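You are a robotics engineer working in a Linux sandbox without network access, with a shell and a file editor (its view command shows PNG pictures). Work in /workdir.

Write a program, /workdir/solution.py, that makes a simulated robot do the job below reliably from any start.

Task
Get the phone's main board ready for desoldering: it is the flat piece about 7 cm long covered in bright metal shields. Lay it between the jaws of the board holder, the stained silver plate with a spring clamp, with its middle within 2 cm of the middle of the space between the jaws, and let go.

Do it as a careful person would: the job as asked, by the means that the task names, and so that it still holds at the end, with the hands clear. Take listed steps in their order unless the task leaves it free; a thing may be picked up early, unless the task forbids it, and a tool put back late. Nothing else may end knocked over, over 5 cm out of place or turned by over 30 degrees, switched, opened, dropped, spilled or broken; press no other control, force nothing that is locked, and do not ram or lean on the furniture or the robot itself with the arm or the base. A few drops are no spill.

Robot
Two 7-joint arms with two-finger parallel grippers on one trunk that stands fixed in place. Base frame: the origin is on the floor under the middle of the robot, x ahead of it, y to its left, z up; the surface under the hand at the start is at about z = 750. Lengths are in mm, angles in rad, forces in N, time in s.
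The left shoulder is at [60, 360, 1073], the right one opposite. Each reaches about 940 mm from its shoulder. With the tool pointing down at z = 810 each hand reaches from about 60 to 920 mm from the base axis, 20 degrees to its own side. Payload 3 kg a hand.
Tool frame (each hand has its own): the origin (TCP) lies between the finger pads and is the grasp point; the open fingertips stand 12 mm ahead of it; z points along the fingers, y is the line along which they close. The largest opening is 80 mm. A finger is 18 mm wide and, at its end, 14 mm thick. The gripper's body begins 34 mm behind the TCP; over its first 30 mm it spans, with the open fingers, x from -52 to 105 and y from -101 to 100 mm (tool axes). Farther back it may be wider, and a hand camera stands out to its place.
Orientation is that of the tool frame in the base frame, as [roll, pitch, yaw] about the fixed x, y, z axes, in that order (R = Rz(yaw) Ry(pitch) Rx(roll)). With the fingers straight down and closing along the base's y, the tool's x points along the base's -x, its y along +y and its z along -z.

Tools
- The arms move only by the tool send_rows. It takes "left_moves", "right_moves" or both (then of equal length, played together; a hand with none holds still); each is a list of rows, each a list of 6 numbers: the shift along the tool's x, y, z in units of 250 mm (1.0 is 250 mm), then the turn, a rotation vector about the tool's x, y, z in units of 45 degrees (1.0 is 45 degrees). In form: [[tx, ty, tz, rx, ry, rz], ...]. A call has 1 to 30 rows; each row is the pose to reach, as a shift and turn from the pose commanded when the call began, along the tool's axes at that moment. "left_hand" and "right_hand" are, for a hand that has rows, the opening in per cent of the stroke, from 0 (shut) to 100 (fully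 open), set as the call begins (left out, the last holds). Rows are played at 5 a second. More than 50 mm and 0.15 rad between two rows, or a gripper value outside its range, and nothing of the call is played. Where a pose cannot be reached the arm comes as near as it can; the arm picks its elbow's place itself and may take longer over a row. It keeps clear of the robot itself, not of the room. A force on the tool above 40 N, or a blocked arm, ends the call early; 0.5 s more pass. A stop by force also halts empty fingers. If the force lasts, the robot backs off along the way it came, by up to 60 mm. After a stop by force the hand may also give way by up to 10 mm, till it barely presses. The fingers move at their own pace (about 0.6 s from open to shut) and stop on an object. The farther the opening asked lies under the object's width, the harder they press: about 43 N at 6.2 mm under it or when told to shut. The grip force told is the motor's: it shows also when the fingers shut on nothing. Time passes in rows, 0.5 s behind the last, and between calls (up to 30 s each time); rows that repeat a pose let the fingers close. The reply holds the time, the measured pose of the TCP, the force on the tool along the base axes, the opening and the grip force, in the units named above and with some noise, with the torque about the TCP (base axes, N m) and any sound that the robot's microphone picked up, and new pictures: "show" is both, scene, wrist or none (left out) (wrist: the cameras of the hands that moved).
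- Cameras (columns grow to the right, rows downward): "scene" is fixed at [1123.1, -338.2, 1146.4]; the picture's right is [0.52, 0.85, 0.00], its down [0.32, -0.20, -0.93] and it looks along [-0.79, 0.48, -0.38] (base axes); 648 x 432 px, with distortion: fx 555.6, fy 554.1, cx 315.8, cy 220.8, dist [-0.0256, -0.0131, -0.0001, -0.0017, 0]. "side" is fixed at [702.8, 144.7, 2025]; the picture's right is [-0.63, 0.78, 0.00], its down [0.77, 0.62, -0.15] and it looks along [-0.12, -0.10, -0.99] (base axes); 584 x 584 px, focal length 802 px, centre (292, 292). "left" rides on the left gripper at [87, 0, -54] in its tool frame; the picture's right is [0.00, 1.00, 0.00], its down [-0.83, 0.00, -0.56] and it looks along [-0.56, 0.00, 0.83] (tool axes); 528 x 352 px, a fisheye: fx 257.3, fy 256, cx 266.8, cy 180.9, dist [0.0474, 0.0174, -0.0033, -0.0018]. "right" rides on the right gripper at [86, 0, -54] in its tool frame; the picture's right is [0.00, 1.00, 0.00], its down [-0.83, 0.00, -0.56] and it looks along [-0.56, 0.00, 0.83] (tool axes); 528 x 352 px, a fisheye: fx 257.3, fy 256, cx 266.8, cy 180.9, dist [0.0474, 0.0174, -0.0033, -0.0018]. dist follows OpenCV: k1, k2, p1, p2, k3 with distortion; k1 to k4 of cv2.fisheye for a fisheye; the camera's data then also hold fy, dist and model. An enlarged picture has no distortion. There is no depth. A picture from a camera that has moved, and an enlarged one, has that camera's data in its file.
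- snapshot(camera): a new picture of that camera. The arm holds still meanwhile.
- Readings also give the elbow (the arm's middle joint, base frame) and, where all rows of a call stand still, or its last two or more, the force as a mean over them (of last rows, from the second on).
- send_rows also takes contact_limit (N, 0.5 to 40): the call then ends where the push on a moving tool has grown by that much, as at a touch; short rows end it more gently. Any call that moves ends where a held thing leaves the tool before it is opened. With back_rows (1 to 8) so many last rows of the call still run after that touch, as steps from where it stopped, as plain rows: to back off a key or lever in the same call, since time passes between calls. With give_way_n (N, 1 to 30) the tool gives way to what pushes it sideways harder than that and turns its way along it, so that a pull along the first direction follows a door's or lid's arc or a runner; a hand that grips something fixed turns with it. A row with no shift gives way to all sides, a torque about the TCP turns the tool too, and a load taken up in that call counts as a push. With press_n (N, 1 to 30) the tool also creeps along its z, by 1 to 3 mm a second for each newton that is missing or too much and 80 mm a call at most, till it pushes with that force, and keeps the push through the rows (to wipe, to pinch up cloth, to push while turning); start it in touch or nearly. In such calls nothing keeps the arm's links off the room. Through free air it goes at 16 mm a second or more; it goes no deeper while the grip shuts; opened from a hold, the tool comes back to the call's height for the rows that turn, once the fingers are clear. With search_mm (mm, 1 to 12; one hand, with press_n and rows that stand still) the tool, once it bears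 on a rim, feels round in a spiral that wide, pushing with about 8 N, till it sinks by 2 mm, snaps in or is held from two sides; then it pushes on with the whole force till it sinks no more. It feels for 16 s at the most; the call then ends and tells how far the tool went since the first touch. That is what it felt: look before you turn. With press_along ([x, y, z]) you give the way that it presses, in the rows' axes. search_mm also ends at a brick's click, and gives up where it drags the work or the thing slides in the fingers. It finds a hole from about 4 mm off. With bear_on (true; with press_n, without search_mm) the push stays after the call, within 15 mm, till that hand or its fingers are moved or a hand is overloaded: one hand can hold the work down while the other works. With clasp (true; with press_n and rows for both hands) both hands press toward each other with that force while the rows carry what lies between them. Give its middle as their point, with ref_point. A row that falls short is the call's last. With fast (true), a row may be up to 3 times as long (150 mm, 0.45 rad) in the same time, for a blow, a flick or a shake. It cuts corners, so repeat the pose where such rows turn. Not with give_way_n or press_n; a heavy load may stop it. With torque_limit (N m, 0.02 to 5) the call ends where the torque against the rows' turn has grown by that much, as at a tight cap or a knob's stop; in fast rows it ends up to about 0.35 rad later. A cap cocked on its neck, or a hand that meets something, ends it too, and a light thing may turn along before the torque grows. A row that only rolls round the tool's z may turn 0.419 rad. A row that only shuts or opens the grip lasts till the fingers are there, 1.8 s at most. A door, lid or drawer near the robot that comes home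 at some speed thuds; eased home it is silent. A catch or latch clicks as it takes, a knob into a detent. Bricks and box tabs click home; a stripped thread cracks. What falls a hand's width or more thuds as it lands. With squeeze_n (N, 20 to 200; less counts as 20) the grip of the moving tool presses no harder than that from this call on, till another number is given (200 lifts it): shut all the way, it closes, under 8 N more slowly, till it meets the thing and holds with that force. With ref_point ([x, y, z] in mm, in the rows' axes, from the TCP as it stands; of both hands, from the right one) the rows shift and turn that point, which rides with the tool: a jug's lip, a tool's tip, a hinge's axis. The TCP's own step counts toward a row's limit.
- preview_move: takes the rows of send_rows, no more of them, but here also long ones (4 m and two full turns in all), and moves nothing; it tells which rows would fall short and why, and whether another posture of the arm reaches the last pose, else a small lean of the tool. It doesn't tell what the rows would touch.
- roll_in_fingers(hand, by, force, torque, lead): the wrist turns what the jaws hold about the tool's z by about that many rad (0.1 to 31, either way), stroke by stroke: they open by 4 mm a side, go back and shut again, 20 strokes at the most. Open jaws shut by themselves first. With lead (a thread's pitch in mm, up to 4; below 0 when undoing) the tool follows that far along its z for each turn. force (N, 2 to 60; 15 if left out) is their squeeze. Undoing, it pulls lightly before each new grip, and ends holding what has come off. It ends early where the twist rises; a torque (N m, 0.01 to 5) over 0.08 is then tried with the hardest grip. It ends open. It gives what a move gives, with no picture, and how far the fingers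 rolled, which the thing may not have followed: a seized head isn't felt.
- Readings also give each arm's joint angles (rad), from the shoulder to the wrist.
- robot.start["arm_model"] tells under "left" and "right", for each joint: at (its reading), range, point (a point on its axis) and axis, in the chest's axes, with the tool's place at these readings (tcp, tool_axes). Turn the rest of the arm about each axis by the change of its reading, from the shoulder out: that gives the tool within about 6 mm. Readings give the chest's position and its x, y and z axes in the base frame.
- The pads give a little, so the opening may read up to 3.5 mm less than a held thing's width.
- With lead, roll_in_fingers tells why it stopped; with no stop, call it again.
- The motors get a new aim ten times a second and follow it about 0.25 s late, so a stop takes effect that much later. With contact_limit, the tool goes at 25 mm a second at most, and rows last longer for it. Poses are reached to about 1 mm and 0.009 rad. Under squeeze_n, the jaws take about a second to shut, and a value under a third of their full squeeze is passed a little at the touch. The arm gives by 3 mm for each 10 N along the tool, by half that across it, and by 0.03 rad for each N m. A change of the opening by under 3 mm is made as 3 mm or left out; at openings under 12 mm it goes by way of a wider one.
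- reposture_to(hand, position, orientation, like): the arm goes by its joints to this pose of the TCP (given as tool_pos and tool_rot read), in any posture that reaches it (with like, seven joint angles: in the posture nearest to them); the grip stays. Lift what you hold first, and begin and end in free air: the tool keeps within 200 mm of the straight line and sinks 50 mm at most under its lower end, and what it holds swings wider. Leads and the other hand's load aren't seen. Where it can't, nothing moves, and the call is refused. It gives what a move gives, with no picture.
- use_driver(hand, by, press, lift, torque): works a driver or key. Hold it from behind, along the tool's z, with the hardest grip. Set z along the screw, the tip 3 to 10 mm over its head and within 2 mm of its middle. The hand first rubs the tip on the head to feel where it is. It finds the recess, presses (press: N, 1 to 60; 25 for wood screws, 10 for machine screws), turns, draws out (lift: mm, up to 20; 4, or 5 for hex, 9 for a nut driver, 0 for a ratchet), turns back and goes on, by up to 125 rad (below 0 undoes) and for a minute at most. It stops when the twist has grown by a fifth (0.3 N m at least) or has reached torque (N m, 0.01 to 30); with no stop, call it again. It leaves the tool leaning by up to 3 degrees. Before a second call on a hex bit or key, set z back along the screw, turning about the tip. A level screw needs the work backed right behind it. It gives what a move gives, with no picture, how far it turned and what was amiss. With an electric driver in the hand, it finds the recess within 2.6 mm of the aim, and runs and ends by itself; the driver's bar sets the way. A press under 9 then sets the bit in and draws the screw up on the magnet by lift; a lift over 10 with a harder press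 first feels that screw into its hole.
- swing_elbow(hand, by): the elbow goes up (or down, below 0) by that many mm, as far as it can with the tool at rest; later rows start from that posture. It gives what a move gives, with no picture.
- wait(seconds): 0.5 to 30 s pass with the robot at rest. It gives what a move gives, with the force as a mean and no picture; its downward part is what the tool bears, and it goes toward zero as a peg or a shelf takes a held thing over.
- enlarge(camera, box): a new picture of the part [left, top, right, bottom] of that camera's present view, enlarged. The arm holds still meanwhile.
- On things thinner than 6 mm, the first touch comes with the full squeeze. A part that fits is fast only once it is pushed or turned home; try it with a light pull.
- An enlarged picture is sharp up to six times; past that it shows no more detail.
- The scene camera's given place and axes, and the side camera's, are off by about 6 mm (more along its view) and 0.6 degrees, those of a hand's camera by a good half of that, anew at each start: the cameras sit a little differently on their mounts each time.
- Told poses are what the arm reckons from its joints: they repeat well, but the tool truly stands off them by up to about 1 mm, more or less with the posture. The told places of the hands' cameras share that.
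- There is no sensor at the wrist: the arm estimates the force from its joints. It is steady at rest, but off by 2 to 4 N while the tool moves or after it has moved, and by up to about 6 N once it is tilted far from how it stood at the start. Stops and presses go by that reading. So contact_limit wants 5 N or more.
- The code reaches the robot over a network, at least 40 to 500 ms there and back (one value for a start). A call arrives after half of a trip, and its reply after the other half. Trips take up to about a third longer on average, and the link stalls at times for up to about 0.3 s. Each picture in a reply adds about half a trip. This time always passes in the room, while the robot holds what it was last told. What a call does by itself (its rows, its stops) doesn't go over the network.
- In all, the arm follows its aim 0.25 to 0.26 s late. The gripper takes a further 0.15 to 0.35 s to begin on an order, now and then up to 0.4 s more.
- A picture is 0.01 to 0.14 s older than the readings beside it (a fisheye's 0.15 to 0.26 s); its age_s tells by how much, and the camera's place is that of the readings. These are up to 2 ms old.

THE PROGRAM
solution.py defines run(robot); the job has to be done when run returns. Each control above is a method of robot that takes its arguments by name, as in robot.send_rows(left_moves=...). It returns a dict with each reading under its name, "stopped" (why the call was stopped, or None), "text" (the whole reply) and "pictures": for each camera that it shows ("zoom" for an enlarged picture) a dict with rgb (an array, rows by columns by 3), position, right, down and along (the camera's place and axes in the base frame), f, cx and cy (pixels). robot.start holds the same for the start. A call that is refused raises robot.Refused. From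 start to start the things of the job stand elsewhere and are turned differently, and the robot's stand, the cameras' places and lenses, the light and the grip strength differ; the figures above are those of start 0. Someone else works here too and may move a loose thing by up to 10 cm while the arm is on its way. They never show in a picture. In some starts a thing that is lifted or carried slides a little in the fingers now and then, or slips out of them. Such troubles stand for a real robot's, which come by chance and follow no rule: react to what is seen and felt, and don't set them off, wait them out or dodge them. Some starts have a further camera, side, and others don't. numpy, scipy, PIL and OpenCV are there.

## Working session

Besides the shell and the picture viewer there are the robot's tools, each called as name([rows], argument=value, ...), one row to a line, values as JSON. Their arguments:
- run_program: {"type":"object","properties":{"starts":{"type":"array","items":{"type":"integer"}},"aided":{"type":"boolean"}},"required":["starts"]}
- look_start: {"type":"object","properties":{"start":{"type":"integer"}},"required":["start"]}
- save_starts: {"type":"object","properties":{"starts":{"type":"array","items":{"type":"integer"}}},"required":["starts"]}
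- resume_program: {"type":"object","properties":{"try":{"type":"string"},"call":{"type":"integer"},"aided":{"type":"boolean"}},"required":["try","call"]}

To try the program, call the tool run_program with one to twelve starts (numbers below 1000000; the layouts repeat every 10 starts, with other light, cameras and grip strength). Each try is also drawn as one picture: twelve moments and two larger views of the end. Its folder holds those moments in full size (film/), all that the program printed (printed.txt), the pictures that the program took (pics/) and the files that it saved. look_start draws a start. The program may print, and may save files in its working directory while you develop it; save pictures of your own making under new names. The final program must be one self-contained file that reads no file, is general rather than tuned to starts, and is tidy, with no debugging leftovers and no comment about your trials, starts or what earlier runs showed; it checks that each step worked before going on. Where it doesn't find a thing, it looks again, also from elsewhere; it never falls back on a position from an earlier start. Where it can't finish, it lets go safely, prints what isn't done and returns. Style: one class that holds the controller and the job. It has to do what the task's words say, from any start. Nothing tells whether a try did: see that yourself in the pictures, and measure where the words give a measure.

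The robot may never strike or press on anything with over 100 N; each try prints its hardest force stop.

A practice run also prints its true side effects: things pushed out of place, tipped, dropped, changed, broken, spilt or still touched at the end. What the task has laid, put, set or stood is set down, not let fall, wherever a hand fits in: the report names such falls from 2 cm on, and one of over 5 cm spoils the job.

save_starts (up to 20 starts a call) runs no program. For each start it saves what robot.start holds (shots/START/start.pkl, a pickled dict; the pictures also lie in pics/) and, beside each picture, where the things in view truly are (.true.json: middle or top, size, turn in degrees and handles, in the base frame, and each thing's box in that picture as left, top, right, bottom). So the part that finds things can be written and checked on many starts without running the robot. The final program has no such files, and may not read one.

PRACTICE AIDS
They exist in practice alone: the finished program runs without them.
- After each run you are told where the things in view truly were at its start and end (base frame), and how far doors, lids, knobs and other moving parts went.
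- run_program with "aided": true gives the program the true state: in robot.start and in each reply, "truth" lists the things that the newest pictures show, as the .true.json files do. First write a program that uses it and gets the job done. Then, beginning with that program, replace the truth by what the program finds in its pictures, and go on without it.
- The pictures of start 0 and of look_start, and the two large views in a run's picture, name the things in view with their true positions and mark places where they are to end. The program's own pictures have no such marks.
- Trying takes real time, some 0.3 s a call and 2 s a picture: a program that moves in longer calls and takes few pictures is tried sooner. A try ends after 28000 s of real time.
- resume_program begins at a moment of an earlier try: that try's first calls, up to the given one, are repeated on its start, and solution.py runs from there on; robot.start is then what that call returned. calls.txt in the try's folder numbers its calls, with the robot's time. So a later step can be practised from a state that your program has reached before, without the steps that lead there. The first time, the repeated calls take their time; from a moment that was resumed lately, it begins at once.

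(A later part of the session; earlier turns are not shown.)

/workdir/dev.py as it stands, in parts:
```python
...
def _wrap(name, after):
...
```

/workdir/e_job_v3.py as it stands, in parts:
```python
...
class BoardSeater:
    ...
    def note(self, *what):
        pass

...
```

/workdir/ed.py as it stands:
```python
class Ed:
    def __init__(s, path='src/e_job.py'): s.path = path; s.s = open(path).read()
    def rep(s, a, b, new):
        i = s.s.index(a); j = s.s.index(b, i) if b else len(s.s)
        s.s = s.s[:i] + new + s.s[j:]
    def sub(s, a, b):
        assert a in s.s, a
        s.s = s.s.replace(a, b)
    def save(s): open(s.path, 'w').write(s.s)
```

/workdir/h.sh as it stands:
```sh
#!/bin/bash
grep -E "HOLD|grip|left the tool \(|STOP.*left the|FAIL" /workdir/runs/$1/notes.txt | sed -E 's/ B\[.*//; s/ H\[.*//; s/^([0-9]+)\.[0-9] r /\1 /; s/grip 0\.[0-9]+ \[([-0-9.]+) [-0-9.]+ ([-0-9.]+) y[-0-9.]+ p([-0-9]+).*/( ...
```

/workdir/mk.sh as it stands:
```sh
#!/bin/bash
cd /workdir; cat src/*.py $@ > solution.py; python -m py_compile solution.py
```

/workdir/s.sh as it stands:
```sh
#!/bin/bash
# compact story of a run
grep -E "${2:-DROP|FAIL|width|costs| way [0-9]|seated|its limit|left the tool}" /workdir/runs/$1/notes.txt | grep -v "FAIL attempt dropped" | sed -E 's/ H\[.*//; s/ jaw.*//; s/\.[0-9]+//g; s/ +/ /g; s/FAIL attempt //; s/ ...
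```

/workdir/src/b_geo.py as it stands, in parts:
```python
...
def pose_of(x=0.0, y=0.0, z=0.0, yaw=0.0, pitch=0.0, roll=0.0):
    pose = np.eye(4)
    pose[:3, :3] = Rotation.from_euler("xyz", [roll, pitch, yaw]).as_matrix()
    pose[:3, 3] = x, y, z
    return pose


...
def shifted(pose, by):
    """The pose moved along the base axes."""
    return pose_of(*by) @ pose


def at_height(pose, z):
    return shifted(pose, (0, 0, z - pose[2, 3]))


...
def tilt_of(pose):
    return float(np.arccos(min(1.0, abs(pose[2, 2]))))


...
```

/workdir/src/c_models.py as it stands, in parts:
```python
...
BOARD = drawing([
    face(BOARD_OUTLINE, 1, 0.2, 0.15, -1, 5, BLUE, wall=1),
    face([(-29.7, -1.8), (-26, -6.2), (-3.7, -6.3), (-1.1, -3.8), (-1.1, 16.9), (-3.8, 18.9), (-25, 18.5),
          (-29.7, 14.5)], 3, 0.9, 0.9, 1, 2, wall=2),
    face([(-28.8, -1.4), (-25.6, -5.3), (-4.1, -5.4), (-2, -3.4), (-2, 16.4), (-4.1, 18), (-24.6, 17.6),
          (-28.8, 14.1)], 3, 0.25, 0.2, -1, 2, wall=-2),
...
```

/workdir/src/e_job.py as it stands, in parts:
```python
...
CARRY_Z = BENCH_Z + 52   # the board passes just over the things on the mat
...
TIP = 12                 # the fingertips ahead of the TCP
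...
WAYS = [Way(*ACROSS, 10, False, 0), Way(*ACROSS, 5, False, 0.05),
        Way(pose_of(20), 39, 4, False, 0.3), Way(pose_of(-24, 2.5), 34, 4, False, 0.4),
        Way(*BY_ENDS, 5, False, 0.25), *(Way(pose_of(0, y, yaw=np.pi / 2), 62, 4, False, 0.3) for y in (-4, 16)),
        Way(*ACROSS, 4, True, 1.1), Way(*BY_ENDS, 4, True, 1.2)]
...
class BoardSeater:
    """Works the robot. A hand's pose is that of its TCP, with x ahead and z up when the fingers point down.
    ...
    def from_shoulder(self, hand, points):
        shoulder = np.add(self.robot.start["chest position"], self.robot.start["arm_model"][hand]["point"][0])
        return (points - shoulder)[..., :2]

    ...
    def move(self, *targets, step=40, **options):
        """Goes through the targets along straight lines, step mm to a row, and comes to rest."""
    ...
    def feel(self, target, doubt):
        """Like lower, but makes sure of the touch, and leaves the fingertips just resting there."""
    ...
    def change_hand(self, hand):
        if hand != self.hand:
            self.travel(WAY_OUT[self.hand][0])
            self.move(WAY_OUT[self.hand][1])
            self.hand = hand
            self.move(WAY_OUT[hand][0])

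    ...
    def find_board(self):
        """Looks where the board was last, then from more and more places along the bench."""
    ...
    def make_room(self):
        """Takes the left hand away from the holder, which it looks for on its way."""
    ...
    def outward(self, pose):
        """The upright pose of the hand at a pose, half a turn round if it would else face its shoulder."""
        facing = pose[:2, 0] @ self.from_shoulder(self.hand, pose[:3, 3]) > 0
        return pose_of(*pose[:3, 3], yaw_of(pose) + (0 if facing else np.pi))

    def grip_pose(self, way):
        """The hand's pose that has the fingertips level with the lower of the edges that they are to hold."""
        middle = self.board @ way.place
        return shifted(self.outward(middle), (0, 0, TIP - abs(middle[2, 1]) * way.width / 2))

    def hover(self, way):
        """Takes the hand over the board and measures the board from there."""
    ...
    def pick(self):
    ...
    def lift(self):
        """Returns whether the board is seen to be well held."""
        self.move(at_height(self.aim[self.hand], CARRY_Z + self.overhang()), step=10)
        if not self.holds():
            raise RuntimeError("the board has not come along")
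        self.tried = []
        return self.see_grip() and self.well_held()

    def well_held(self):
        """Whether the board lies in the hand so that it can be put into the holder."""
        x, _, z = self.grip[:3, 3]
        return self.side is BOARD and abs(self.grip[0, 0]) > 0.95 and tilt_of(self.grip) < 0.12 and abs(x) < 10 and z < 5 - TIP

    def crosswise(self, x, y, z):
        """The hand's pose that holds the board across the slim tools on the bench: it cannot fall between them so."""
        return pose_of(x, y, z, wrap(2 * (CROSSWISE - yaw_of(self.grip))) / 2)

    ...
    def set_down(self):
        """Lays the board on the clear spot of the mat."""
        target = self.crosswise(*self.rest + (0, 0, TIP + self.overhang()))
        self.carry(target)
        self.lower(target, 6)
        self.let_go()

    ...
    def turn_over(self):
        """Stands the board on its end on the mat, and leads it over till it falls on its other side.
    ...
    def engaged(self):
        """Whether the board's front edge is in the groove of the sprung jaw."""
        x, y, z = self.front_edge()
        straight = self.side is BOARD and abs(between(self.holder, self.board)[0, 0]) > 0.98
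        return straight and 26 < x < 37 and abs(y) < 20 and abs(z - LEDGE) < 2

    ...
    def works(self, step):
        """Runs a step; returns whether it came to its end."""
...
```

```bash
cd /workdir && grep "passed its limit" runs/034_start48/notes.txt | cut -c1-250; cat > e1.py <<'EOF'
from ed import Ed
e=Ed()
e.sub('''    def overhang(self):
''','''    def take_deeper(self):
        """Gets a firmer hold than the very fingertips give, by rocking the board on the clear spot of the mat.

        Each time that one of its ends bears on the mat, its edges ride farther up between the fingers.
        """
        x, y = self.from_shoulder(self.hand, self.rest)
        upright = pose_of(*self.rest + (0, 0, TIP), np.arctan2(y, x) - 1.45)
        z = self.aim[self.hand][2, 3] + 14
        self.move(at_height(self.aim[self.hand], z), at_height(upright, z), step=12)
        self.feel(upright, 4)
        tips = shifted(self.aim[self.hand], (0, 0, -TIP))
        for _ in range(3):
            self.move(*(tips @ pose_of(z=height, pitch=lean) @ pose_of(z=TIP)
                        for height, lean in ((7, 0), (6, 0.8), (7, 0.2), (1.5, -0.2), (7, 0))), step=6)
            self.see_grip()

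    def overhang(self):
''')
e.sub('''        if not self.engaged():
            if not self.lift() or''','''        if not self.engaged():
            if self.hand == placer and self.well_held() and self.from_rest() < 140:
                self.take_deeper()
            if not self.lift() or''')
e.sub("np.hypot(*(self.board[:2, 3] - self.rest[:2])) < 15","self.from_rest() < 15")
e.sub('''    def see_grip(self''','''    def from_rest(self):
        return np.hypot(*(self.board[:2, 3] - self.rest[:2]))

    def see_grip(self''')
e.save()
EOF
PYTHONPATH=. python e1.py; cat > x13.py <<'EOF'


def run(robot):
    s = BoardSeater(robot)
    s.make_room(); s.hand = 'right'; s.find_board()
    for i in range(8):
        def one():
            s.find_board()
            if s.side is not BOARD: s.change_hand('right'); s.turn_over(); return
            s.change_hand('left' if i >= 4 and s.from_rest() < 30 else 'right')
            s.pick()
            s.note('HOLD', i, s.reply[s.hand + '_grasp_force'], s.grip)
            s.take_deeper()
            s.lift()
            base = s.crosswise(*s.rest[:2], CARRY_Z)
            for k in range(2):
                s.move(shifted(base, (30, 30, 0)), shifted(base, (-30, -30, 0)), shifted(base, (30, 30, 0)), base, step=45)
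                s.see_grip()
            s.set_down()
            s.note('HOLD done')
        if not s.works(one): s.works(s.recover)
EOF
sed -i 's/\\.\[0-9\] r \//\\.[0-9] [rl] \//' h.sh; ./mk.sh dev.py x13.py
```

```text
132.7 r STOP stopped in row 1 (right hand): the force on the tool passed its limit at 40 N (the readings are from after the stop); the commanded pose is now the measured one [570.5 -208.5 764.9 y-40.4 p-0.2 r0.0] [0.7, -0.4, 0.7] 41.80 None 
```

run_program(starts=[48,42], aided=true)

```text
start 48: the program ran to its end; ended at 489 s after 249 calls; force stops 0; side effects: none; picture: runs/035_start48/film.png
truly, at the start (base frame, mm): phone main board middle [616.0, -245.0, 754.0], turned -90.0 degrees; holder jaws top [543.0, 215.0, 772.0], turned -64.0 degrees; ring light thumbscrew middle [538.0, 357.0, 971.0], turned to -0.0 degrees (shut 0.0, open 360.0); focus knob middle [661.0, 324.0, 965.0], turned to -0.2 degrees (shut -300.0, open 300.0); zoom knob middle [522.0, 377.0, 997.0], turned to 0.0 degrees (shut 0.0, open 270.0); microscope head middle [562.0, 400.0, 1048.0], slid to -0.0 (shut -20.0, open 20.0); holder jaw middle [569.0, 228.0, 771.0], slid to -3.0 (shut -3.0, open 8.0); copper wick end middle [550.0, 256.0, 765.0], turned to 0.0 degrees (shut -60.0, open 60.0); board holder middle [560.0, 223.0, 769.0], turned -64.0 degrees; copper wick middle middle [540.0, 269.0, 764.0], turned to 0.2 degrees (shut -60.0, open 60.0); solder paste jar middle [566.0, 320.0, 775.0], turned 10.0 degrees; copper wick root middle [528.0, 281.0, 763.0], turned to 2.2 degrees (shut -60.0, open 60.0); solder wick spool middle [511.0, 305.0, 764.0], turned -90.0 degrees; glue tube cap middle [666.0, 226.0, 776.0], turned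 174.0 degrees; black screwdriver middle [644.0, 234.0, 768.0], turned -174.0 degrees; soldering iron middle [471.0, 255.0, 764.0], turned 180.0 degrees
truly, at the end (base frame, mm): phone main board middle [555.0, -197.0, 754.0], turned -130.0 degrees; holder jaws top [543.0, 215.0, 772.0], turned -64.0 degrees; plastic pry pick middle [545.0, -100.0, 753.0], turned -90.0 degrees; stencil case middle [512.0, -100.0, 754.0], turned -90.0 degrees; phone battery middle [617.0, -80.0, 760.0], turned -91.0 degrees; opened phone middle [629.0, -82.0, 757.0], turned -91.0 degrees; earpiece speaker middle [554.0, -52.0, 754.0], turned -89.0 degrees; marker pen middle [703.0, -128.0, 757.0], turned -1.0 degrees; flux syringe cap middle [529.0, -40.0, 762.0], turned 118.0 degrees; flux syringe middle [562.0, -22.0, 762.0], turned 118.0 degrees; grey screwdriver middle [528.0, -7.0, 761.0], turned 125.0 degrees; marker pen cap middle [703.0, -78.0, 757.0], turned -1.0 degrees; purple screwdriver middle [721.0, -97.0, 757.0], turned 2.0 degrees; vibration motor middle [681.0, -43.0, 754.0], turned -90.0 degrees; tweezers arm middle [727.0, -89.0, 757.0], turned to -0.0 degrees (shut 0.0, open 3.0); flex cable middle [633.0, -11.0, 755.0], turned -90.0 degrees
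truly, parts that move: ring light thumbscrew turns from 0 (shut) to 360 (open) degrees: -0 at the start, -0 to -0 on the way, -0 at the end; focus knob turns from -300 (shut) to 300 (open) degrees: -0.2 at the start, -0.2 to -0.2 on the way, -0.2 at the end; zoom knob turns from 0 (shut) to 270 (open) degrees: 0 at the start, 0 to 0 on the way, 0 at the end; microscope head slides from -20 (shut) to 20 (open) mm: -0 at the start, -0 to -0 on the way, -0 at the end; holder jaw slides from -3 (shut) to 8 (open) mm: -3 at the start, -3 to -3 on the way, -3 at the end; copper wick end turns from -60 (shut) to 60 (open) degrees: 0 at the start, 0 to 0 on the way, 0 at the end; copper wick middle turns from -60 (shut) to 60 (open) degrees: 0.2 at the start, 0.2 to 0.2 on the way, 0.2 at the end; copper wick root turns from -60 (shut) to 60 (open) degrees: 2.2 at the start, 2.2 to 2.2 on the way, 2.2 at the end

start 42: the program ran to its end; ended at 467 s after 234 calls; force stops 0; side effects: none; picture: runs/035_start42/film.png
truly, at the start (base frame, mm): phone main board middle [607.0, -195.0, 754.0], turned -90.0 degrees; holder jaws top [543.0, 265.0, 772.0], turned -64.0 degrees; ring light thumbscrew middle [538.0, 407.0, 971.0], turned to -0.0 degrees (shut 0.0, open 360.0); zoom knob middle [522.0, 427.0, 997.0], turned to 0.0 degrees (shut 0.0, open 270.0); microscope head middle [562.0, 450.0, 1048.0], slid to -0.0 (shut -20.0, open 20.0); focus knob middle [661.0, 374.0, 965.0], turned to -0.2 degrees (shut -300.0, open 300.0); soldering iron middle [471.0, 305.0, 764.0], turned 180.0 degrees; holder jaw middle [569.0, 278.0, 771.0], slid to -3.0 (shut -3.0, open 8.0); board holder middle [560.0, 273.0, 769.0], turned -64.0 degrees; solder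 wick spool middle [511.0, 355.0, 764.0], turned -90.0 degrees; solder paste jar middle [566.0, 370.0, 775.0], turned 10.0 degrees; black screwdriver middle [644.0, 284.0, 768.0], turned -174.0 degrees; stencil case middle [512.0, -50.0, 754.0], turned -90.0 degrees; glue tube cap middle [666.0, 276.0, 776.0], turned 174.0 degrees; plastic pry pick middle [545.0, -50.0, 753.0], turned -90.0 degrees; green chip middle [608.0, 394.0, 761.0], turned -94.0 degrees
truly, at the end (base frame, mm): phone main board middle [591.0, -146.0, 754.0], turned 156.0 degrees; holder jaws top [543.0, 265.0, 772.0], turned -64.0 degrees; marker pen middle [703.0, -78.0, 757.0], turned -1.0 degrees; opened phone middle [629.0, -32.0, 757.0], turned -91.0 degrees; plastic pry pick middle [545.0, -50.0, 753.0], turned -90.0 degrees; phone battery middle [617.0, -30.0, 760.0], turned -91.0 degrees; stencil case middle [512.0, -50.0, 754.0], turned -90.0 degrees; earpiece speaker middle [554.0, -2.0, 754.0], turned -89.0 degrees; marker pen cap middle [703.0, -28.0, 757.0], turned -1.0 degrees; purple screwdriver middle [721.0, -47.0, 757.0], turned 2.0 degrees; tweezers arm middle [727.0, -39.0, 757.0], turned to -0.0 degrees (shut 0.0, open 3.0); tweezers middle [727.0, -32.0, 754.0], turned -177.0 degrees; vibration motor middle [681.0, 7.0, 754.0], turned -90.0 degrees; flux syringe cap middle [529.0, 10.0, 762.0], turned 118.0 degrees; flux syringe middle [562.0, 28.0, 762.0], turned 118.0 degrees; iron stand middle [785.0, -85.0, 772.0], turned -90.0 degrees
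truly, parts that move: ring light thumbscrew turns from 0 (shut) to 360 (open) degrees: -0 at the start, -0 to -0 on the way, -0 at the end; zoom knob turns from 0 (shut) to 270 (open) degrees: 0 at the start, 0 to 0 on the way, 0 at the end; microscope head slides from -20 (shut) to 20 (open) mm: -0 at the start, -0 to -0 on the way, -0 at the end; focus knob turns from -300 (shut) to 300 (open) degrees: -0.2 at the start, -0.2 to -0.2 on the way, -0.2 at the end; holder jaw slides from -3 (shut) to 8 (open) mm: -3 at the start, -3 to -3 on the way, -3 at the end; plate temperature dial turns from 0 (shut) to 270 (open) degrees: 0 at the start, 0 to 0 on the way, 0 at the end; copper wick root turns from -60 (shut) to 60 (open) degrees: 2.2 at the start, 2.2 to 2.2 on the way, 2.2 at the end; copper wick middle turns from -60 (shut) to 60 (open) degrees: 0.2 at the start, 0.2 to 0.2 on the way, 0.2 at the end
```

```bash
cd /workdir && ./h.sh 035_start48 200; ./h.sh 035_start42 200
```

```text
(-3.3,-11.9,-0) 
42 HOLD 0 31.30  (-3.5,-11.4,0) (-3.8,-10.4,-3) (6.9,-9.2,-6) (10.2,-9.4,-5) (10.1,-9.3,-5) 78 DROP row 5 z804 (-2.0,-12.8,0) 
100 HOLD 1 31.00  102 DROP row 8 z778 (-1.8,-11.8,-1) 
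123 HOLD 2 31.40  (2.2,-11.7,-2) (2.3,-10.9,-4) (2.2,-9.8,-4) (2.6,-10.0,-4) (2.4,-9.8,-4) (4.1,-9.8,-3) 171 HOLD done  (-2.9,-11.9,-0) 
188 HOLD 3 31.40  (-2.6,-10.6,-0) (-3.1,-9.6,-3) (-3.0,-9.1,-4) (-3.4,-9.4,-6) (-3.0,-9.4,-6) (0.4,-9.3,-6) 236 HOLD done  (-2.7,-12.6,0) 
277 HOLD 4 31.60  279 DROP row 6 z780 (-2.8,-12.3,-0) 
300 HOLD 5 31.50  (2.1,-11.1,-0) (1.3,-10.3,-3) (2.7,-9.5,-6) (2.6,-9.6,-6) (6.8,-9.2,-7) (7.0,-9.0,-7) 351 HOLD done  (-2.2,-12.6,-0) 
368 HOLD 6 31.00  (-3.4,-11.2,0) (-3.7,-10.1,-1) (-3.8,-9.5,-3) (-4.1,-9.3,-3) (-3.4,-9.7,-6) (-3.5,-9.9,-6) 419 HOLD done  (-2.7,-12.5,-0) 
436 HOLD 7 31.20  (-3.5,-10.7,-0) (-3.7,-9.9,-2) (-3.9,-9.7,-3) (-4.1,-9.5,-3) (-3.5,-9.5,-3) (-3.9,-9.5,-3) 488 HOLD done  
(-2.9,-11.7,-0) 
44 HOLD 0 41.30  (-3.2,-10.1,-1) (-1.6,-9.9,-4) (-1.7,-9.4,-5) (-1.9,-9.3,-5) (-1.5,-9.5,-5) (3.1,-9.4,-6) 96 HOLD done  (-1.5,-13.1,0) 
113 HOLD 1 40.90  (-1.7,-11.7,0) (1.2,-11.2,-2) (1.1,-10.2,-4) (1.3,-10.3,-4) (1.2,-10.7,-4) (1.6,-10.6,-4) 164 HOLD done  (-1.5,-12.3,-0) 
181 HOLD 2 41.30  (-1.4,-10.8,-0) (-2.2,-9.7,-4) (-2.4,-9.4,-5) (-2.3,-9.4,-5) (-2.2,-9.6,-5) (-0.3,-9.6,-5) 231 HOLD done  (-2.6,-11.9,-0) 
248 HOLD 3 41.00  (-2.7,-10.6,-1) (-3.0,-9.8,-2) (-0.9,-9.1,-4) (1.5,-9.3,-4) (1.5,-9.2,-4) (3.9,-9.3,-4) 297 HOLD done  (-2.3,-12.9,0) 
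338 HOLD 4 41.40  340 DROP row 2 z776 (-1.9,-12.3,0) 
362 HOLD 5 41.30  (-3.1,-9.5,0) (-3.2,-9.4,-2) (-3.3,-9.1,-1) (-2.9,-9.4,-0) (-2.5,-9.2,-0) (-2.6,-9.1,-0) 416 HOLD done  (-1.9,-11.9,0) 
433 HOLD 6 41.50  436 DROP row 8 z779 (-2.6,-12.6,0) 
459 HOLD 7 41.10  463 DROP row 11 z779 
```

```bash
cd /workdir && cat > e1.py <<'EOF'
from ed import Ed
e=Ed()
e.sub('''((7, 0), (6, 0.8), (7, 0.2), (1.5, -0.2), (7, 0))), step=6)
            self.see_grip()
''','''((7, 0), (6, 0.8), (7, 0.2), (2, -0.27), (7, 0))), step=6)
''')
e.rep('    def well_held(self):','    def crosswise(','''    def well_held(self):
        """Whether the board is held straight and by its broad tab, as it must be to go into the holder."""
        along, _, height = np.linalg.inv(self.grip)[:3, 3]
        straight = self.side is BOARD and abs(self.grip[0, 0]) > 0.95 and tilt_of(self.grip) < 0.14
        return straight and -5 < along < 11 and height > TIP - 5.5

''')
e.rep('    def grip_pose(self, way):','    def hover(','''    def grip_pose(self, way):
        """The hand's pose that has the fingertips level with the lower of the edges that they are to hold.

        It leans a trifle toward the board's thin tabs, so that the finger there does not pass over them.
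        """
        middle = self.board @ way.place
        upright = shifted(self.outward(middle), (0, 0, TIP - abs(middle[2, 1]) * way.width / 2))
        return upright @ pose_of(roll=0.012 * upright[:3, 1] @ self.board[:3, 1])

''')
e.sub("spot = shifted(self.grip_pose(WAYS[0]), (0, 0, -TIP))","spot = self.outward(self.board @ WAYS[0].place)")
e.save()
EOF
PYTHONPATH=. python e1.py; cat >> dev.py <<'EOF'
_wrap('take_deeper', lambda s, r: s.note('FAIL-not deeper'))
_wrap('lift', lambda s, r: s.note('FAIL-not lift', r, s.grip))
EOF
./mk.sh dev.py
```

```text
(no output)
```

run_program(starts=[35,41,42,47,48,49,24], aided=true)

```text
start 35: the program ran to its end; ended at 146 s after 65 calls; force stops 0; side effects: none; picture: runs/036_start35/film.png
truly, at the start (base frame, mm): phone main board middle [543.0, -255.0, 754.0], turned -90.0 degrees; holder jaws top [493.0, 215.0, 772.0], turned -64.0 degrees; ring light thumbscrew middle [488.0, 357.0, 971.0], turned to -0.0 degrees (shut 0.0, open 360.0); focus knob middle [611.0, 324.0, 965.0], turned to -0.2 degrees (shut -300.0, open 300.0); zoom knob middle [472.0, 377.0, 997.0], turned to 0.0 degrees (shut 0.0, open 270.0); microscope head middle [512.0, 400.0, 1048.0], slid to -0.0 (shut -20.0, open 20.0); plastic pry pick middle [495.0, -100.0, 753.0], turned -90.0 degrees; phone battery middle [567.0, -80.0, 760.0], turned -91.0 degrees; stencil case middle [462.0, -100.0, 754.0], turned -90.0 degrees; opened phone middle [579.0, -82.0, 757.0], turned -91.0 degrees; holder jaw middle [519.0, 228.0, 771.0], slid to -3.0 (shut -3.0, open 8.0); marker pen middle [653.0, -128.0, 757.0], turned -1.0 degrees; copper wick end middle [500.0, 256.0, 765.0], turned to 0.0 degrees (shut -60.0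, open 60.0); alcohol bottle cap middle [647.0, 12.0, 868.0], turned -138.0 degrees; solder paste jar middle [516.0, 320.0, 775.0], turned 10.0 degrees; board holder middle [510.0, 223.0, 769.0], turned -64.0 degrees
truly, at the end (base frame, mm): phone main board middle [495.0, 211.0, 773.0], turned -64.0 degrees; holder jaws top [493.0, 215.0, 772.0], turned -64.0 degrees; toothbrush middle [475.0, 67.0, 758.0], turned 129.0 degrees; used wick piece middle [501.0, 36.0, 753.0], turned -90.0 degrees; grey screwdriver middle [478.0, -7.0, 761.0], turned 125.0 degrees; flux syringe middle [512.0, -22.0, 762.0], turned 118.0 degrees; flux syringe cap middle [479.0, -40.0, 762.0], turned 118.0 degrees; crumpled tissue middle [550.0, 90.0, 760.0]; zoom knob middle [472.0, 377.0, 997.0], turned to 0.0 degrees (shut 0.0, open 270.0); steel spatula middle [558.0, 57.0, 755.0], turned 128.0 degrees; ring light thumbscrew middle [488.0, 357.0, 971.0], turned to -0.0 degrees (shut 0.0, open 360.0); alcohol bottle cap middle [647.0, 12.0, 868.0], turned -138.0 degrees; earpiece speaker middle [504.0, -52.0, 754.0], turned -89.0 degrees; charging board middle [577.0, 14.0, 754.0], turned -90.0 degrees; green film scrap middle [587.0, 44.0, 753.0], turned -90.0 degrees; flex cable middle [583.0, -11.0, 755.0], turned -90.0 degrees
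truly, parts that move: ring light thumbscrew turns from 0 (shut) to 360 (open) degrees: -0 at the start, -0 to -0 on the way, -0 at the end; focus knob turns from -300 (shut) to 300 (open) degrees: -0.2 at the start, -0.2 to -0.2 on the way, -0.2 at the end; zoom knob turns from 0 (shut) to 270 (open) degrees: 0 at the start, 0 to 0 on the way, 0 at the end; microscope head slides from -20 (shut) to 20 (open) mm: -0 at the start, -0 to -0 on the way, -0 at the end; holder jaw slides from -3 (shut) to 8 (open) mm: -3 at the start, -3 to 1.7 on the way, -0 at the end; copper wick end turns from -60 (shut) to 60 (open) degrees: 0 at the start, 0 to 0 on the way, 0 at the end; copper wick middle turns from -60 (shut) to 60 (open) degrees: 0.2 at the start, 0.2 to 0.2 on the way, 0.2 at the end; copper wick root turns from -60 (shut) to 60 (open) degrees: 2.2 at the start, 2.2 to 2.2 on the way, 2.2 at the end
The board is clamped between the jaws of the holder.

start 41: the program ran to its end; ended at 246 s after 131 calls; force stops 0; side effects: none; picture: runs/036_start41/film.png
truly, at the start (base frame, mm): phone main board middle [588.0, -278.0, 754.0], turned -90.0 degrees; holder jaws top [543.0, 165.0, 772.0], turned -64.0 degrees; focus knob middle [661.0, 274.0, 965.0], turned to -0.2 degrees (shut -300.0, open 300.0); ring light thumbscrew middle [538.0, 307.0, 971.0], turned to -0.0 degrees (shut 0.0, open 360.0); microscope head middle [562.0, 350.0, 1048.0], slid to -0.0 (shut -20.0, open 20.0); zoom knob middle [522.0, 327.0, 997.0], turned to 0.0 degrees (shut 0.0, open 270.0); ring light switch middle [630.0, 388.0, 1023.0], turned to 44.0 degrees (shut 0.0, open 44.0); glue tube cap middle [666.0, 176.0, 776.0], turned 174.0 degrees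; holder jaw middle [569.0, 178.0, 771.0], slid to -3.0 (shut -3.0, open 8.0); plastic pry pick middle [545.0, -150.0, 753.0], turned -90.0 degrees; black screwdriver middle [644.0, 184.0, 768.0], turned -174.0 degrees; stencil case middle [512.0, -150.0, 754.0], turned -90.0 degrees; glue tube middle [672.0, 235.0, 772.0], turned 174.0 degrees; board holder middle [560.0, 173.0, 769.0], turned -64.0 degrees; alcohol bottle cap middle [697.0, -38.0, 868.0], turned -138.0 degrees; phone battery middle [617.0, -130.0, 760.0], turned -91.0 degrees
truly, at the end (base frame, mm): phone main board middle [551.0, 164.0, 773.0], turned -65.0 degrees; holder jaws top [548.0, 168.0, 772.0], turned -65.0 degrees; toothbrush middle [525.0, 17.0, 758.0], turned 129.0 degrees; soldering iron middle [471.0, 205.0, 764.0], turned 180.0 degrees; used wick piece middle [551.0, -14.0, 753.0], turned -90.0 degrees; grey screwdriver middle [528.0, -57.0, 761.0], turned 125.0 degrees; crumpled tissue middle [600.0, 40.0, 760.0]; board holder middle [565.0, 176.0, 769.0], turned -65.0 degrees; holder jaw middle [578.0, 181.0, 771.0], slid to 0.8 (shut -3.0, open 8.0); zoom knob middle [522.0, 327.0, 997.0], turned to 0.0 degrees (shut 0.0, open 270.0); steel spatula middle [608.0, 7.0, 755.0], turned 128.0 degrees; flux syringe cap middle [529.0, -90.0, 762.0], turned 118.0 degrees; copper wick end middle [550.0, 206.0, 765.0], turned to 0.0 degrees (shut -60.0, open 60.0); flux syringe middle [562.0, -72.0, 762.0], turned 118.0 degrees; copper wick middle middle [540.0, 219.0, 764.0], turned to 0.2 degrees (shut -60.0, open 60.0); soldering iron cord middle [491.0, 95.0, 687.0]
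truly, parts that move: focus knob turns from -300 (shut) to 300 (open) degrees: -0.2 at the start, -0.2 to -0.2 on the way, -0.2 at the end; ring light thumbscrew turns from 0 (shut) to 360 (open) degrees: -0 at the start, -0 to -0 on the way, -0 at the end; microscope head slides from -20 (shut) to 20 (open) mm: -0 at the start, -0 to -0 on the way, -0 at the end; zoom knob turns from 0 (shut) to 270 (open) degrees: 0 at the start, 0 to 0 on the way, 0 at the end; ring light switch turns from 0 (shut) to 44 (open) degrees: 44 at the start, 44 to 44 on the way, 44 at the end; holder jaw slides from -3 (shut) to 8 (open) mm: -3 at the start, -3 to 1.9 on the way, 0.8 at the end; tweezers arm turns from 0 (shut) to 3 (open) degrees: -0 at the start, -0 to -0 on the way, -0 at the end; copper wick end turns from -60 (shut) to 60 (open) degrees: 0 at the start, 0 to 0 on the way, 0 at the end
The board is clamped between the jaws of the holder.

start 42: the program ran to its end; ended at 1327 s after 665 calls; force stops 0; side effects: none; picture: runs/036_start42/film.png
truly, at the start (base frame, mm): phone main board middle [607.0, -195.0, 754.0], turned -90.0 degrees; holder jaws top [543.0, 265.0, 772.0], turned -64.0 degrees; ring light thumbscrew middle [538.0, 407.0, 971.0], turned to -0.0 degrees (shut 0.0, open 360.0); zoom knob middle [522.0, 427.0, 997.0], turned to 0.0 degrees (shut 0.0, open 270.0); microscope head middle [562.0, 450.0, 1048.0], slid to -0.0 (shut -20.0, open 20.0); focus knob middle [661.0, 374.0, 965.0], turned to -0.2 degrees (shut -300.0, open 300.0); soldering iron middle [471.0, 305.0, 764.0], turned 180.0 degrees; holder jaw middle [569.0, 278.0, 771.0], slid to -3.0 (shut -3.0, open 8.0); board holder middle [560.0, 273.0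, 769.0], turned -64.0 degrees; solder wick spool middle [511.0, 355.0, 764.0], turned -90.0 degrees; solder paste jar middle [566.0, 370.0, 775.0], turned 10.0 degrees; black screwdriver middle [644.0, 284.0, 768.0], turned -174.0 degrees; stencil case middle [512.0, -50.0, 754.0], turned -90.0 degrees; glue tube cap middle [666.0, 276.0, 776.0], turned 174.0 degrees; plastic pry pick middle [545.0, -50.0, 753.0], turned -90.0 degrees; green chip middle [608.0, 394.0, 761.0], turned -94.0 degrees
truly, at the end (base frame, mm): phone main board middle [540.0, 272.0, 773.0], turned 116.0 degrees; holder jaws top [543.0, 265.0, 772.0], turned -64.0 degrees; grey screwdriver middle [528.0, 43.0, 761.0], turned 125.0 degrees; flux syringe cap middle [529.0, 10.0, 762.0], turned 118.0 degrees; toothbrush middle [525.0, 117.0, 758.0], turned 129.0 degrees; used wick piece middle [551.0, 86.0, 753.0], turned -90.0 degrees; flux syringe middle [562.0, 28.0, 762.0], turned 118.0 degrees; earpiece speaker middle [554.0, -2.0, 754.0], turned -89.0 degrees; stencil case middle [512.0, -50.0, 754.0], turned -90.0 degrees; plastic pry pick middle [545.0, -50.0, 753.0], turned -90.0 degrees; steel spatula middle [608.0, 107.0, 755.0], turned 128.0 degrees; crumpled tissue middle [600.0, 140.0, 760.0]; charging board middle [627.0, 64.0, 754.0], turned -90.0 degrees; flex cable middle [633.0, 39.0, 755.0], turned -90.0 degrees; phone battery middle [617.0, -30.0, 760.0], turned -91.0 degrees; alcohol bottle cap middle [697.0, 62.0, 868.0], turned -138.0 degrees
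truly, parts that move: ring light thumbscrew turns from 0 (shut) to 360 (open) degrees: -0 at the start, -0 to -0 on the way, -0 at the end; zoom knob turns from 0 (shut) to 270 (open) degrees: 0 at the start, 0 to 0 on the way, 0 at the end; microscope head slides from -20 (shut) to 20 (open) mm: -0 at the start, -0 to -0 on the way, -0 at the end; focus knob turns from -300 (shut) to 300 (open) degrees: -0.2 at the start, -0.2 to -0.2 on the way, -0.2 at the end; holder jaw slides from -3 (shut) to 8 (open) mm: -3 at the start, -3 to 1.3 on the way, -0.1 at the end; plate temperature dial turns from 0 (shut) to 270 (open) degrees: 0 at the start, 0 to 0 on the way, 0 at the end; copper wick root turns from -60 (shut) to 60 (open) degrees: 2.2 at the start, 2.2 to 2.2 on the way, 2.2 at the end; copper wick middle turns from -60 (shut) to 60 (open) degrees: 0.2 at the start, 0.2 to 0.2 on the way, 0.2 at the end
The board is clamped between the jaws of the holder.

start 47: the program ran to its end; ended at 106 s after 54 calls; force stops 0; side effects: none; picture: runs/036_start47/film.png
truly, at the start (base frame, mm): phone main board middle [617.0, -266.0, 754.0], turned -90.0 degrees; holder jaws top [543.0, 215.0, 772.0], turned -64.0 degrees; focus knob middle [661.0, 324.0, 965.0], turned to -0.2 degrees (shut -300.0, open 300.0); ring light thumbscrew middle [538.0, 357.0, 971.0], turned to -0.0 degrees (shut 0.0, open 360.0); zoom knob middle [522.0, 377.0, 997.0], turned to 0.0 degrees (shut 0.0, open 270.0); microscope head middle [562.0, 400.0, 1048.0], slid to -0.0 (shut -20.0, open 20.0); alcohol bottle cap middle [697.0, 12.0, 868.0], turned -138.0 degrees; ring light switch middle [630.0, 438.0, 1023.0], turned to 44.0 degrees (shut 0.0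, open 44.0); holder jaw middle [569.0, 228.0, 771.0], slid to -3.0 (shut -3.0, open 8.0); board holder middle [560.0, 223.0, 769.0], turned -64.0 degrees; black screwdriver middle [644.0, 234.0, 768.0], turned -174.0 degrees; glue tube cap middle [666.0, 226.0, 776.0], turned 174.0 degrees; copper wick end middle [550.0, 256.0, 765.0], turned to 0.0 degrees (shut -60.0, open 60.0); crumpled tissue middle [600.0, 90.0, 760.0]; copper wick middle middle [540.0, 269.0, 764.0], turned to 0.2 degrees (shut -60.0, open 60.0); copper wick root middle [528.0, 281.0, 763.0], turned to 2.2 degrees (shut -60.0, open 60.0)
truly, at the end (base frame, mm): phone main board middle [546.0, 212.0, 773.0], turned -65.0 degrees; holder jaws top [544.0, 216.0, 772.0], turned -65.0 degrees; toothbrush middle [525.0, 67.0, 758.0], turned 129.0 degrees; grey screwdriver middle [528.0, -7.0, 761.0], turned 125.0 degrees; used wick piece middle [551.0, 36.0, 753.0], turned -90.0 degrees; flux syringe cap middle [529.0, -40.0, 762.0], turned 118.0 degrees; flux syringe middle [562.0, -22.0, 762.0], turned 118.0 degrees; crumpled tissue middle [600.0, 90.0, 760.0]; steel spatula middle [608.0, 57.0, 755.0], turned 128.0 degrees; earpiece speaker middle [554.0, -52.0, 754.0], turned -89.0 degrees; stencil case middle [512.0, -100.0, 754.0], turned -90.0 degrees; zoom knob middle [522.0, 377.0, 997.0], turned to 0.0 degrees (shut 0.0, open 270.0); soldering iron middle [471.0, 255.0, 764.0], turned 180.0 degrees; charging board middle [627.0, 14.0, 754.0], turned -90.0 degrees; board holder middle [561.0, 224.0, 769.0], turned -65.0 degrees; plastic pry pick middle [545.0, -100.0, 753.0], turned -90.0 degrees
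truly, parts that move: focus knob turns from -300 (shut) to 300 (open) degrees: -0.2 at the start, -0.2 to -0.2 on the way, -0.2 at the end; ring light thumbscrew turns from 0 (shut) to 360 (open) degrees: -0 at the start, -0 to -0 on the way, -0 at the end; zoom knob turns from 0 (shut) to 270 (open) degrees: 0 at the start, 0 to 0 on the way, 0 at the end; microscope head slides from -20 (shut) to 20 (open) mm: -0 at the start, -0 to -0 on the way, -0 at the end; ring light switch turns from 0 (shut) to 44 (open) degrees: 44 at the start, 44 to 44 on the way, 44 at the end; holder jaw slides from -3 (shut) to 8 (open) mm: -3 at the start, -3 to 2.8 on the way, -0 at the end; copper wick end turns from -60 (shut) to 60 (open) degrees: 0 at the start, 0 to 0 on the way, 0 at the end; copper wick middle turns from -60 (shut) to 60 (open) degrees: 0.2 at the start, 0.2 to 0.2 on the way, 0.2 at the end
The board is clamped between the jaws of the holder.

start 48: the program ran to its end; ended at 122 s after 66 calls; force stops 0; side effects: none; picture: runs/036_start48/film.png
truly, at the start (base frame, mm): phone main board middle [616.0, -245.0, 754.0], turned -90.0 degrees; holder jaws top [543.0, 215.0, 772.0], turned -64.0 degrees; ring light thumbscrew middle [538.0, 357.0, 971.0], turned to -0.0 degrees (shut 0.0, open 360.0); focus knob middle [661.0, 324.0, 965.0], turned to -0.2 degrees (shut -300.0, open 300.0); zoom knob middle [522.0, 377.0, 997.0], turned to 0.0 degrees (shut 0.0, open 270.0); microscope head middle [562.0, 400.0, 1048.0], slid to -0.0 (shut -20.0, open 20.0); holder jaw middle [569.0, 228.0, 771.0], slid to -3.0 (shut -3.0, open 8.0); copper wick end middle [550.0, 256.0, 765.0], turned to 0.0 degrees (shut -60.0, open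 60.0); board holder middle [560.0, 223.0, 769.0], turned -64.0 degrees; copper wick middle middle [540.0, 269.0, 764.0], turned to 0.2 degrees (shut -60.0, open 60.0); solder paste jar middle [566.0, 320.0, 775.0], turned 10.0 degrees; copper wick root middle [528.0, 281.0, 763.0], turned to 2.2 degrees (shut -60.0, open 60.0); solder wick spool middle [511.0, 305.0, 764.0], turned -90.0 degrees; glue tube cap middle [666.0, 226.0, 776.0], turned 174.0 degrees; black screwdriver middle [644.0, 234.0, 768.0], turned -174.0 degrees; soldering iron middle [471.0, 255.0, 764.0], turned 180.0 degrees
truly, at the end (base frame, mm): phone main board middle [545.0, 212.0, 773.0], turned -65.0 degrees; holder jaws top [544.0, 215.0, 772.0], turned -64.0 degrees; toothbrush middle [525.0, 67.0, 758.0], turned 129.0 degrees; grey screwdriver middle [528.0, -7.0, 761.0], turned 125.0 degrees; used wick piece middle [551.0, 36.0, 753.0], turned -90.0 degrees; flux syringe cap middle [529.0, -40.0, 762.0], turned 118.0 degrees; flux syringe middle [562.0, -22.0, 762.0], turned 118.0 degrees; crumpled tissue middle [600.0, 90.0, 760.0]; steel spatula middle [608.0, 57.0, 755.0], turned 128.0 degrees; earpiece speaker middle [554.0, -52.0, 754.0], turned -89.0 degrees; stencil case middle [512.0, -100.0, 754.0], turned -90.0 degrees; soldering iron middle [471.0, 255.0, 764.0], turned 180.0 degrees; charging board middle [627.0, 14.0, 754.0], turned -90.0 degrees; board holder middle [560.0, 223.0, 769.0], turned -64.0 degrees; plastic pry pick middle [545.0, -100.0, 753.0], turned -90.0 degrees; green film scrap middle [637.0, 44.0, 753.0], turned -90.0 degrees
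truly, parts that move: ring light thumbscrew turns from 0 (shut) to 360 (open) degrees: -0 at the start, -0 to -0 on the way, -0 at the end; focus knob turns from -300 (shut) to 300 (open) degrees: -0.2 at the start, -0.2 to -0.2 on the way, -0.2 at the end; zoom knob turns from 0 (shut) to 270 (open) degrees: 0 at the start, 0 to 0 on the way, 0 at the end; microscope head slides from -20 (shut) to 20 (open) mm: -0 at the start, -0 to -0 on the way, -0 at the end; holder jaw slides from -3 (shut) to 8 (open) mm: -3 at the start, -3 to 1 on the way, -0 at the end; copper wick end turns from -60 (shut) to 60 (open) degrees: 0 at the start, 0 to 0 on the way, 0 at the end; copper wick middle turns from -60 (shut) to 60 (open) degrees: 0.2 at the start, 0.2 to 0.2 on the way, 0.2 at the end; copper wick root turns from -60 (shut) to 60 (open) degrees: 2.2 at the start, 2.2 to 2.2 on the way, 2.2 at the end
The board is clamped between the jaws of the holder.

start 49: the program ran to its end; ended at 221 s after 104 calls; force stops 0; side effects: none; picture: runs/036_start49/film.png
truly, at the start (base frame, mm): phone main board middle [587.0, -168.0, 754.0], turned -90.0 degrees; holder jaws top [543.0, 265.0, 772.0], turned -64.0 degrees; ring light thumbscrew middle [538.0, 407.0, 971.0], turned to -0.0 degrees (shut 0.0, open 360.0); zoom knob middle [522.0, 427.0, 997.0], turned to 0.0 degrees (shut 0.0, open 270.0); microscope head middle [562.0, 450.0, 1048.0], slid to -0.0 (shut -20.0, open 20.0); soldering iron middle [471.0, 305.0, 764.0], turned 180.0 degrees; alcohol bottle cap middle [697.0, 62.0, 868.0], turned -138.0 degrees; focus knob middle [661.0, 374.0, 965.0], turned to -0.2 degrees (shut -300.0, open 300.0); copper wick root middle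 [528.0, 331.0, 763.0], turned to 2.2 degrees (shut -60.0, open 60.0); board holder middle [560.0, 273.0, 769.0], turned -64.0 degrees; solder wick spool middle [511.0, 355.0, 764.0], turned -90.0 degrees; copper wick middle middle [540.0, 320.0, 764.0], turned to 0.2 degrees (shut -60.0, open 60.0); holder jaw middle [569.0, 278.0, 771.0], slid to -3.0 (shut -3.0, open 8.0); marker pen middle [703.0, -78.0, 757.0], turned -1.0 degrees; copper wick end middle [550.0, 306.0, 765.0], turned to 0.0 degrees (shut -60.0, open 60.0); phone battery middle [617.0, -30.0, 760.0], turned -91.0 degrees
truly, at the end (base frame, mm): phone main board middle [545.0, 262.0, 773.0], turned -64.0 degrees; holder jaws top [543.0, 265.0, 772.0], turned -64.0 degrees; grey screwdriver middle [528.0, 43.0, 761.0], turned 125.0 degrees; flux syringe cap middle [529.0, 10.0, 762.0], turned 118.0 degrees; toothbrush middle [525.0, 117.0, 758.0], turned 129.0 degrees; used wick piece middle [551.0, 86.0, 753.0], turned -90.0 degrees; flux syringe middle [562.0, 28.0, 762.0], turned 118.0 degrees; earpiece speaker middle [554.0, -2.0, 754.0], turned -89.0 degrees; stencil case middle [512.0, -50.0, 754.0], turned -90.0 degrees; plastic pry pick middle [545.0, -50.0, 753.0], turned -90.0 degrees; steel spatula middle [608.0, 107.0, 755.0], turned 128.0 degrees; crumpled tissue middle [600.0, 140.0, 760.0]; charging board middle [627.0, 64.0, 754.0], turned -90.0 degrees; flex cable middle [633.0, 39.0, 755.0], turned -90.0 degrees; phone battery middle [617.0, -30.0, 760.0], turned -91.0 degrees; alcohol bottle cap middle [697.0, 62.0, 868.0], turned -138.0 degrees
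truly, parts that move: ring light thumbscrew turns from 0 (shut) to 360 (open) degrees: -0 at the start, -0 to -0 on the way, -0 at the end; zoom knob turns from 0 (shut) to 270 (open) degrees: 0 at the start, 0 to 0 on the way, 0 at the end; microscope head slides from -20 (shut) to 20 (open) mm: -0 at the start, -0 to -0 on the way, -0 at the end; focus knob turns from -300 (shut) to 300 (open) degrees: -0.2 at the start, -0.2 to -0.2 on the way, -0.2 at the end; copper wick root turns from -60 (shut) to 60 (open) degrees: 2.2 at the start, 2.2 to 2.2 on the way, 2.2 at the end; copper wick middle turns from -60 (shut) to 60 (open) degrees: 0.2 at the start, 0.2 to 0.2 on the way, 0.2 at the end; holder jaw slides from -3 (shut) to 8 (open) mm: -3 at the start, -3 to 1 on the way, -0 at the end; copper wick end turns from -60 (shut) to 60 (open) degrees: 0 at the start, 0 to 0 on the way, 0 at the end
The board is clamped between the jaws of the holder.

start 24: the program ran to its end; ended at 208 s after 117 calls; force stops 0; side effects: none; picture: runs/036_start24/film.png
truly, at the start (base frame, mm): phone main board middle [581.0, -258.0, 754.0], turned -90.0 degrees; holder jaws top [543.0, 215.0, 772.0], turned -64.0 degrees; ring light thumbscrew middle [538.0, 357.0, 971.0], turned to -0.0 degrees (shut 0.0, open 360.0); zoom knob middle [522.0, 377.0, 997.0], turned to 0.0 degrees (shut 0.0, open 270.0); microscope head middle [562.0, 400.0, 1048.0], slid to -0.0 (shut -20.0, open 20.0); focus knob middle [661.0, 324.0, 965.0], turned to -0.2 degrees (shut -300.0, open 300.0); marker pen middle [703.0, -128.0, 757.0], turned -1.0 degrees; phone battery middle [617.0, -80.0, 760.0], turned -91.0 degrees; opened phone middle [629.0, -82.0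, 757.0], turned -91.0 degrees; plastic pry pick middle [545.0, -100.0, 753.0], turned -90.0 degrees; alcohol bottle cap middle [697.0, 12.0, 868.0], turned -138.0 degrees; stencil case middle [512.0, -100.0, 754.0], turned -90.0 degrees; marker pen cap middle [703.0, -78.0, 757.0], turned -1.0 degrees; steel dipping dish middle [705.0, -360.0, 764.0], turned -90.0 degrees; purple screwdriver middle [721.0, -97.0, 757.0], turned 2.0 degrees; tweezers arm middle [727.0, -89.0, 757.0], turned to -0.0 degrees (shut 0.0, open 3.0)
truly, at the end (base frame, mm): phone main board middle [543.0, 207.0, 773.0], turned -67.0 degrees; holder jaws top [541.0, 211.0, 772.0], turned -66.0 degrees; toothbrush middle [525.0, 67.0, 758.0], turned 129.0 degrees; grey screwdriver middle [528.0, -7.0, 761.0], turned 125.0 degrees; used wick piece middle [551.0, 36.0, 753.0], turned -90.0 degrees; flux syringe cap middle [529.0, -40.0, 762.0], turned 118.0 degrees; flux syringe middle [562.0, -22.0, 762.0], turned 118.0 degrees; crumpled tissue middle [600.0, 90.0, 760.0]; steel spatula middle [608.0, 57.0, 755.0], turned 128.0 degrees; earpiece speaker middle [554.0, -52.0, 754.0], turned -89.0 degrees; stencil case middle [512.0, -100.0, 754.0], turned -90.0 degrees; zoom knob middle [522.0, 377.0, 997.0], turned to 0.0 degrees (shut 0.0, open 270.0); board holder middle [559.0, 218.0, 769.0], turned -66.0 degrees; soldering iron middle [471.0, 255.0, 764.0], turned 180.0 degrees; charging board middle [627.0, 14.0, 754.0], turned -90.0 degrees; plastic pry pick middle [545.0, -100.0, 753.0], turned -90.0 degrees
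truly, parts that move: ring light thumbscrew turns from 0 (shut) to 360 (open) degrees: -0 at the start, -0 to -0 on the way, -0 at the end; zoom knob turns from 0 (shut) to 270 (open) degrees: 0 at the start, 0 to 0 on the way, 0 at the end; microscope head slides from -20 (shut) to 20 (open) mm: -0 at the start, -0 to -0 on the way, -0 at the end; focus knob turns from -300 (shut) to 300 (open) degrees: -0.2 at the start, -0.2 to -0.2 on the way, -0.2 at the end; tweezers arm turns from 0 (shut) to 3 (open) degrees: -0 at the start, -0 to -0 on the way, -0 at the end; holder jaw slides from -3 (shut) to 8 (open) mm: -3 at the start, -3 to 1.7 on the way, -0 at the end; copper wick end turns from -60 (shut) to 60 (open) degrees: 0 at the start, 0 to 0 on the way, 0 at the end; copper wick middle turns from -60 (shut) to 60 (open) degrees: 0.2 at the start, 0.1 to 0.2 on the way, 0.1 at the end
The board is clamped between the jaws of the holder.
```

```bash
cd /workdir && for s in 35 41 42 47 48 49 24; do echo "== $s"; ./s.sh 036_start$s | grep -v "deeper\|[0-9] row .* LEFT" | head -20; done
```

```text
== 35

31 [542 -257 753 y-0 p-0 r-0] way 0 width 38
52 STOP row 2 LEFT
60 [543 -261 753 y0 p-0 r-0] way 0 width 38
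110 FAIL-not lift True [-3 -0 -8 y0 p-2 r-0] 
140 seated [-0 -4 7 y0 p0 r-0] B[495, 211, 773] y-64 t0 [772, 775]
== 41

25 [585 -280 753 y0 p-0 r-0] way 0 width 24
56 STOP row 22 LEFT
62 [538 -247 752 y-70 p0 r-0] way 4 width 61
80 FAIL-not lift False [-9 -2 -13 y-89 p-0 r-0] 
97 [529 -254 752 y-40 p-0 r-0] way 0 width 38
113 STOP row 5 LEFT
119 [530 -253 753 y-41 p0 r-0] way 0 width 38
160 FAIL-not lift False [-2 0 -13 y1 p-0 r0] 
174 [542 -254 752 y-39 p-0 r-0] way 0 width 38
216 FAIL-not lift True [-3 1 -10 y1 p-0 r-0] 
243 seated [0 -4 7 y0 p0 r0] B[551, 164, 773] y-65 t1 [772, 775]
== 42

28 [607 -193 752 y0 p0 r-0] way 0 width 38
46 FAIL-not lift True [-2 -0 -12 y0 p-0 r-1] 
86 [607 -148 753 y-39 p0 r-0] way 0 width 18 MISS 
112 [608 -146 752 y-39 p0 r-0] way 4 width 60
132 FAIL-not lift False [11 3 -12 y90 p0 r-0] 
137 STOP row 19 LEFT
146 [617 -162 752 y80 p-0 r-0] way 0 width 24
177 STOP row 21 LEFT
184 [616 -150 752 y53 p-0 r-0] way 4 width 60
204 FAIL-not lift False [6 2 -12 y89 p-0 r0] 
224 [611 -148 752 y140 p-0 r-0] way 0 width 37
253 STOP row 12 LEFT
261 [603 -146 752 y54 p-0 r-0] way 0 width 24
292 STOP row 20 LEFT
299 [611 -146 753 y53 p-0 r-0] way 4 width 61
318 FAIL-not lift False [11 0 -12 y91 p-0 r0] 
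320 STOP row 5 LEFT
328 [627 -138 752 y138 p-0 r-0] way 0 
341 STOP row 3 LEFT width 24
== 47

26 [615 -269 753 y0 p0 r-0] way 0 width 38
71 FAIL-not lift True [-1 -0 -8 y1 p-3 r-0] 
101 seated [-0 -4 7 y0 p0 r0] B[546, 212, 773] y-65 t1 [772, 775]
== 48

26 the board has moved 
45 [650 -183 752 y-2 p0 r0] way 0 width 38
90 FAIL-not lift True [-2 -0 -8 y1 p-3 r-0] 
117 seated [-0 -4 7 y0 p0 r0] B[545, 212, 773] y-65 t1 [772, 775]
== 49

38 the board has moved 
71 [658 -196 753 y-11 p-0 r0] way 0 width 38
91 FAIL-not lift True [-2 0 -11 y1 p-0 r-0] 
133 [583 -139 753 y-40 p0 r-0] way 0 width 38
182 FAIL-not lift True [-3 -0 -8 y1 p-0 r-0] 
216 seated [-0 -3 7 y0 p0 r-0] B[545, 262, 773] y-64 t0 [772, 775]
== 24

26 the board has moved 
44 [501 -252 753 y8 p0 r0] way 0 width 38
89 FAIL-not lift True [1 -1 -9 y1 p-2 r0] 
95 STOP row 24 LEFT
102 [545 205 768 y-6 p-2 r10] way 4 width 72 HIGH 
119 [545 205 768 y-6 p-2 r10] way 5 width 69 HIGH 
136 [545 205 768 y-6 p-2 r10] way 6 
150 STOP row 3 LEFT width 41 MISS 
165 [547 203 764 y-5 p0 r0] way 0 width 24
183 FAIL-not lift True [-2 -6 -13 y-1 p-0 r0] 
204 seated [-0 -4 7 y0 p0 r0] B[543, 207, 773] y-67 t1 [772, 775]
```

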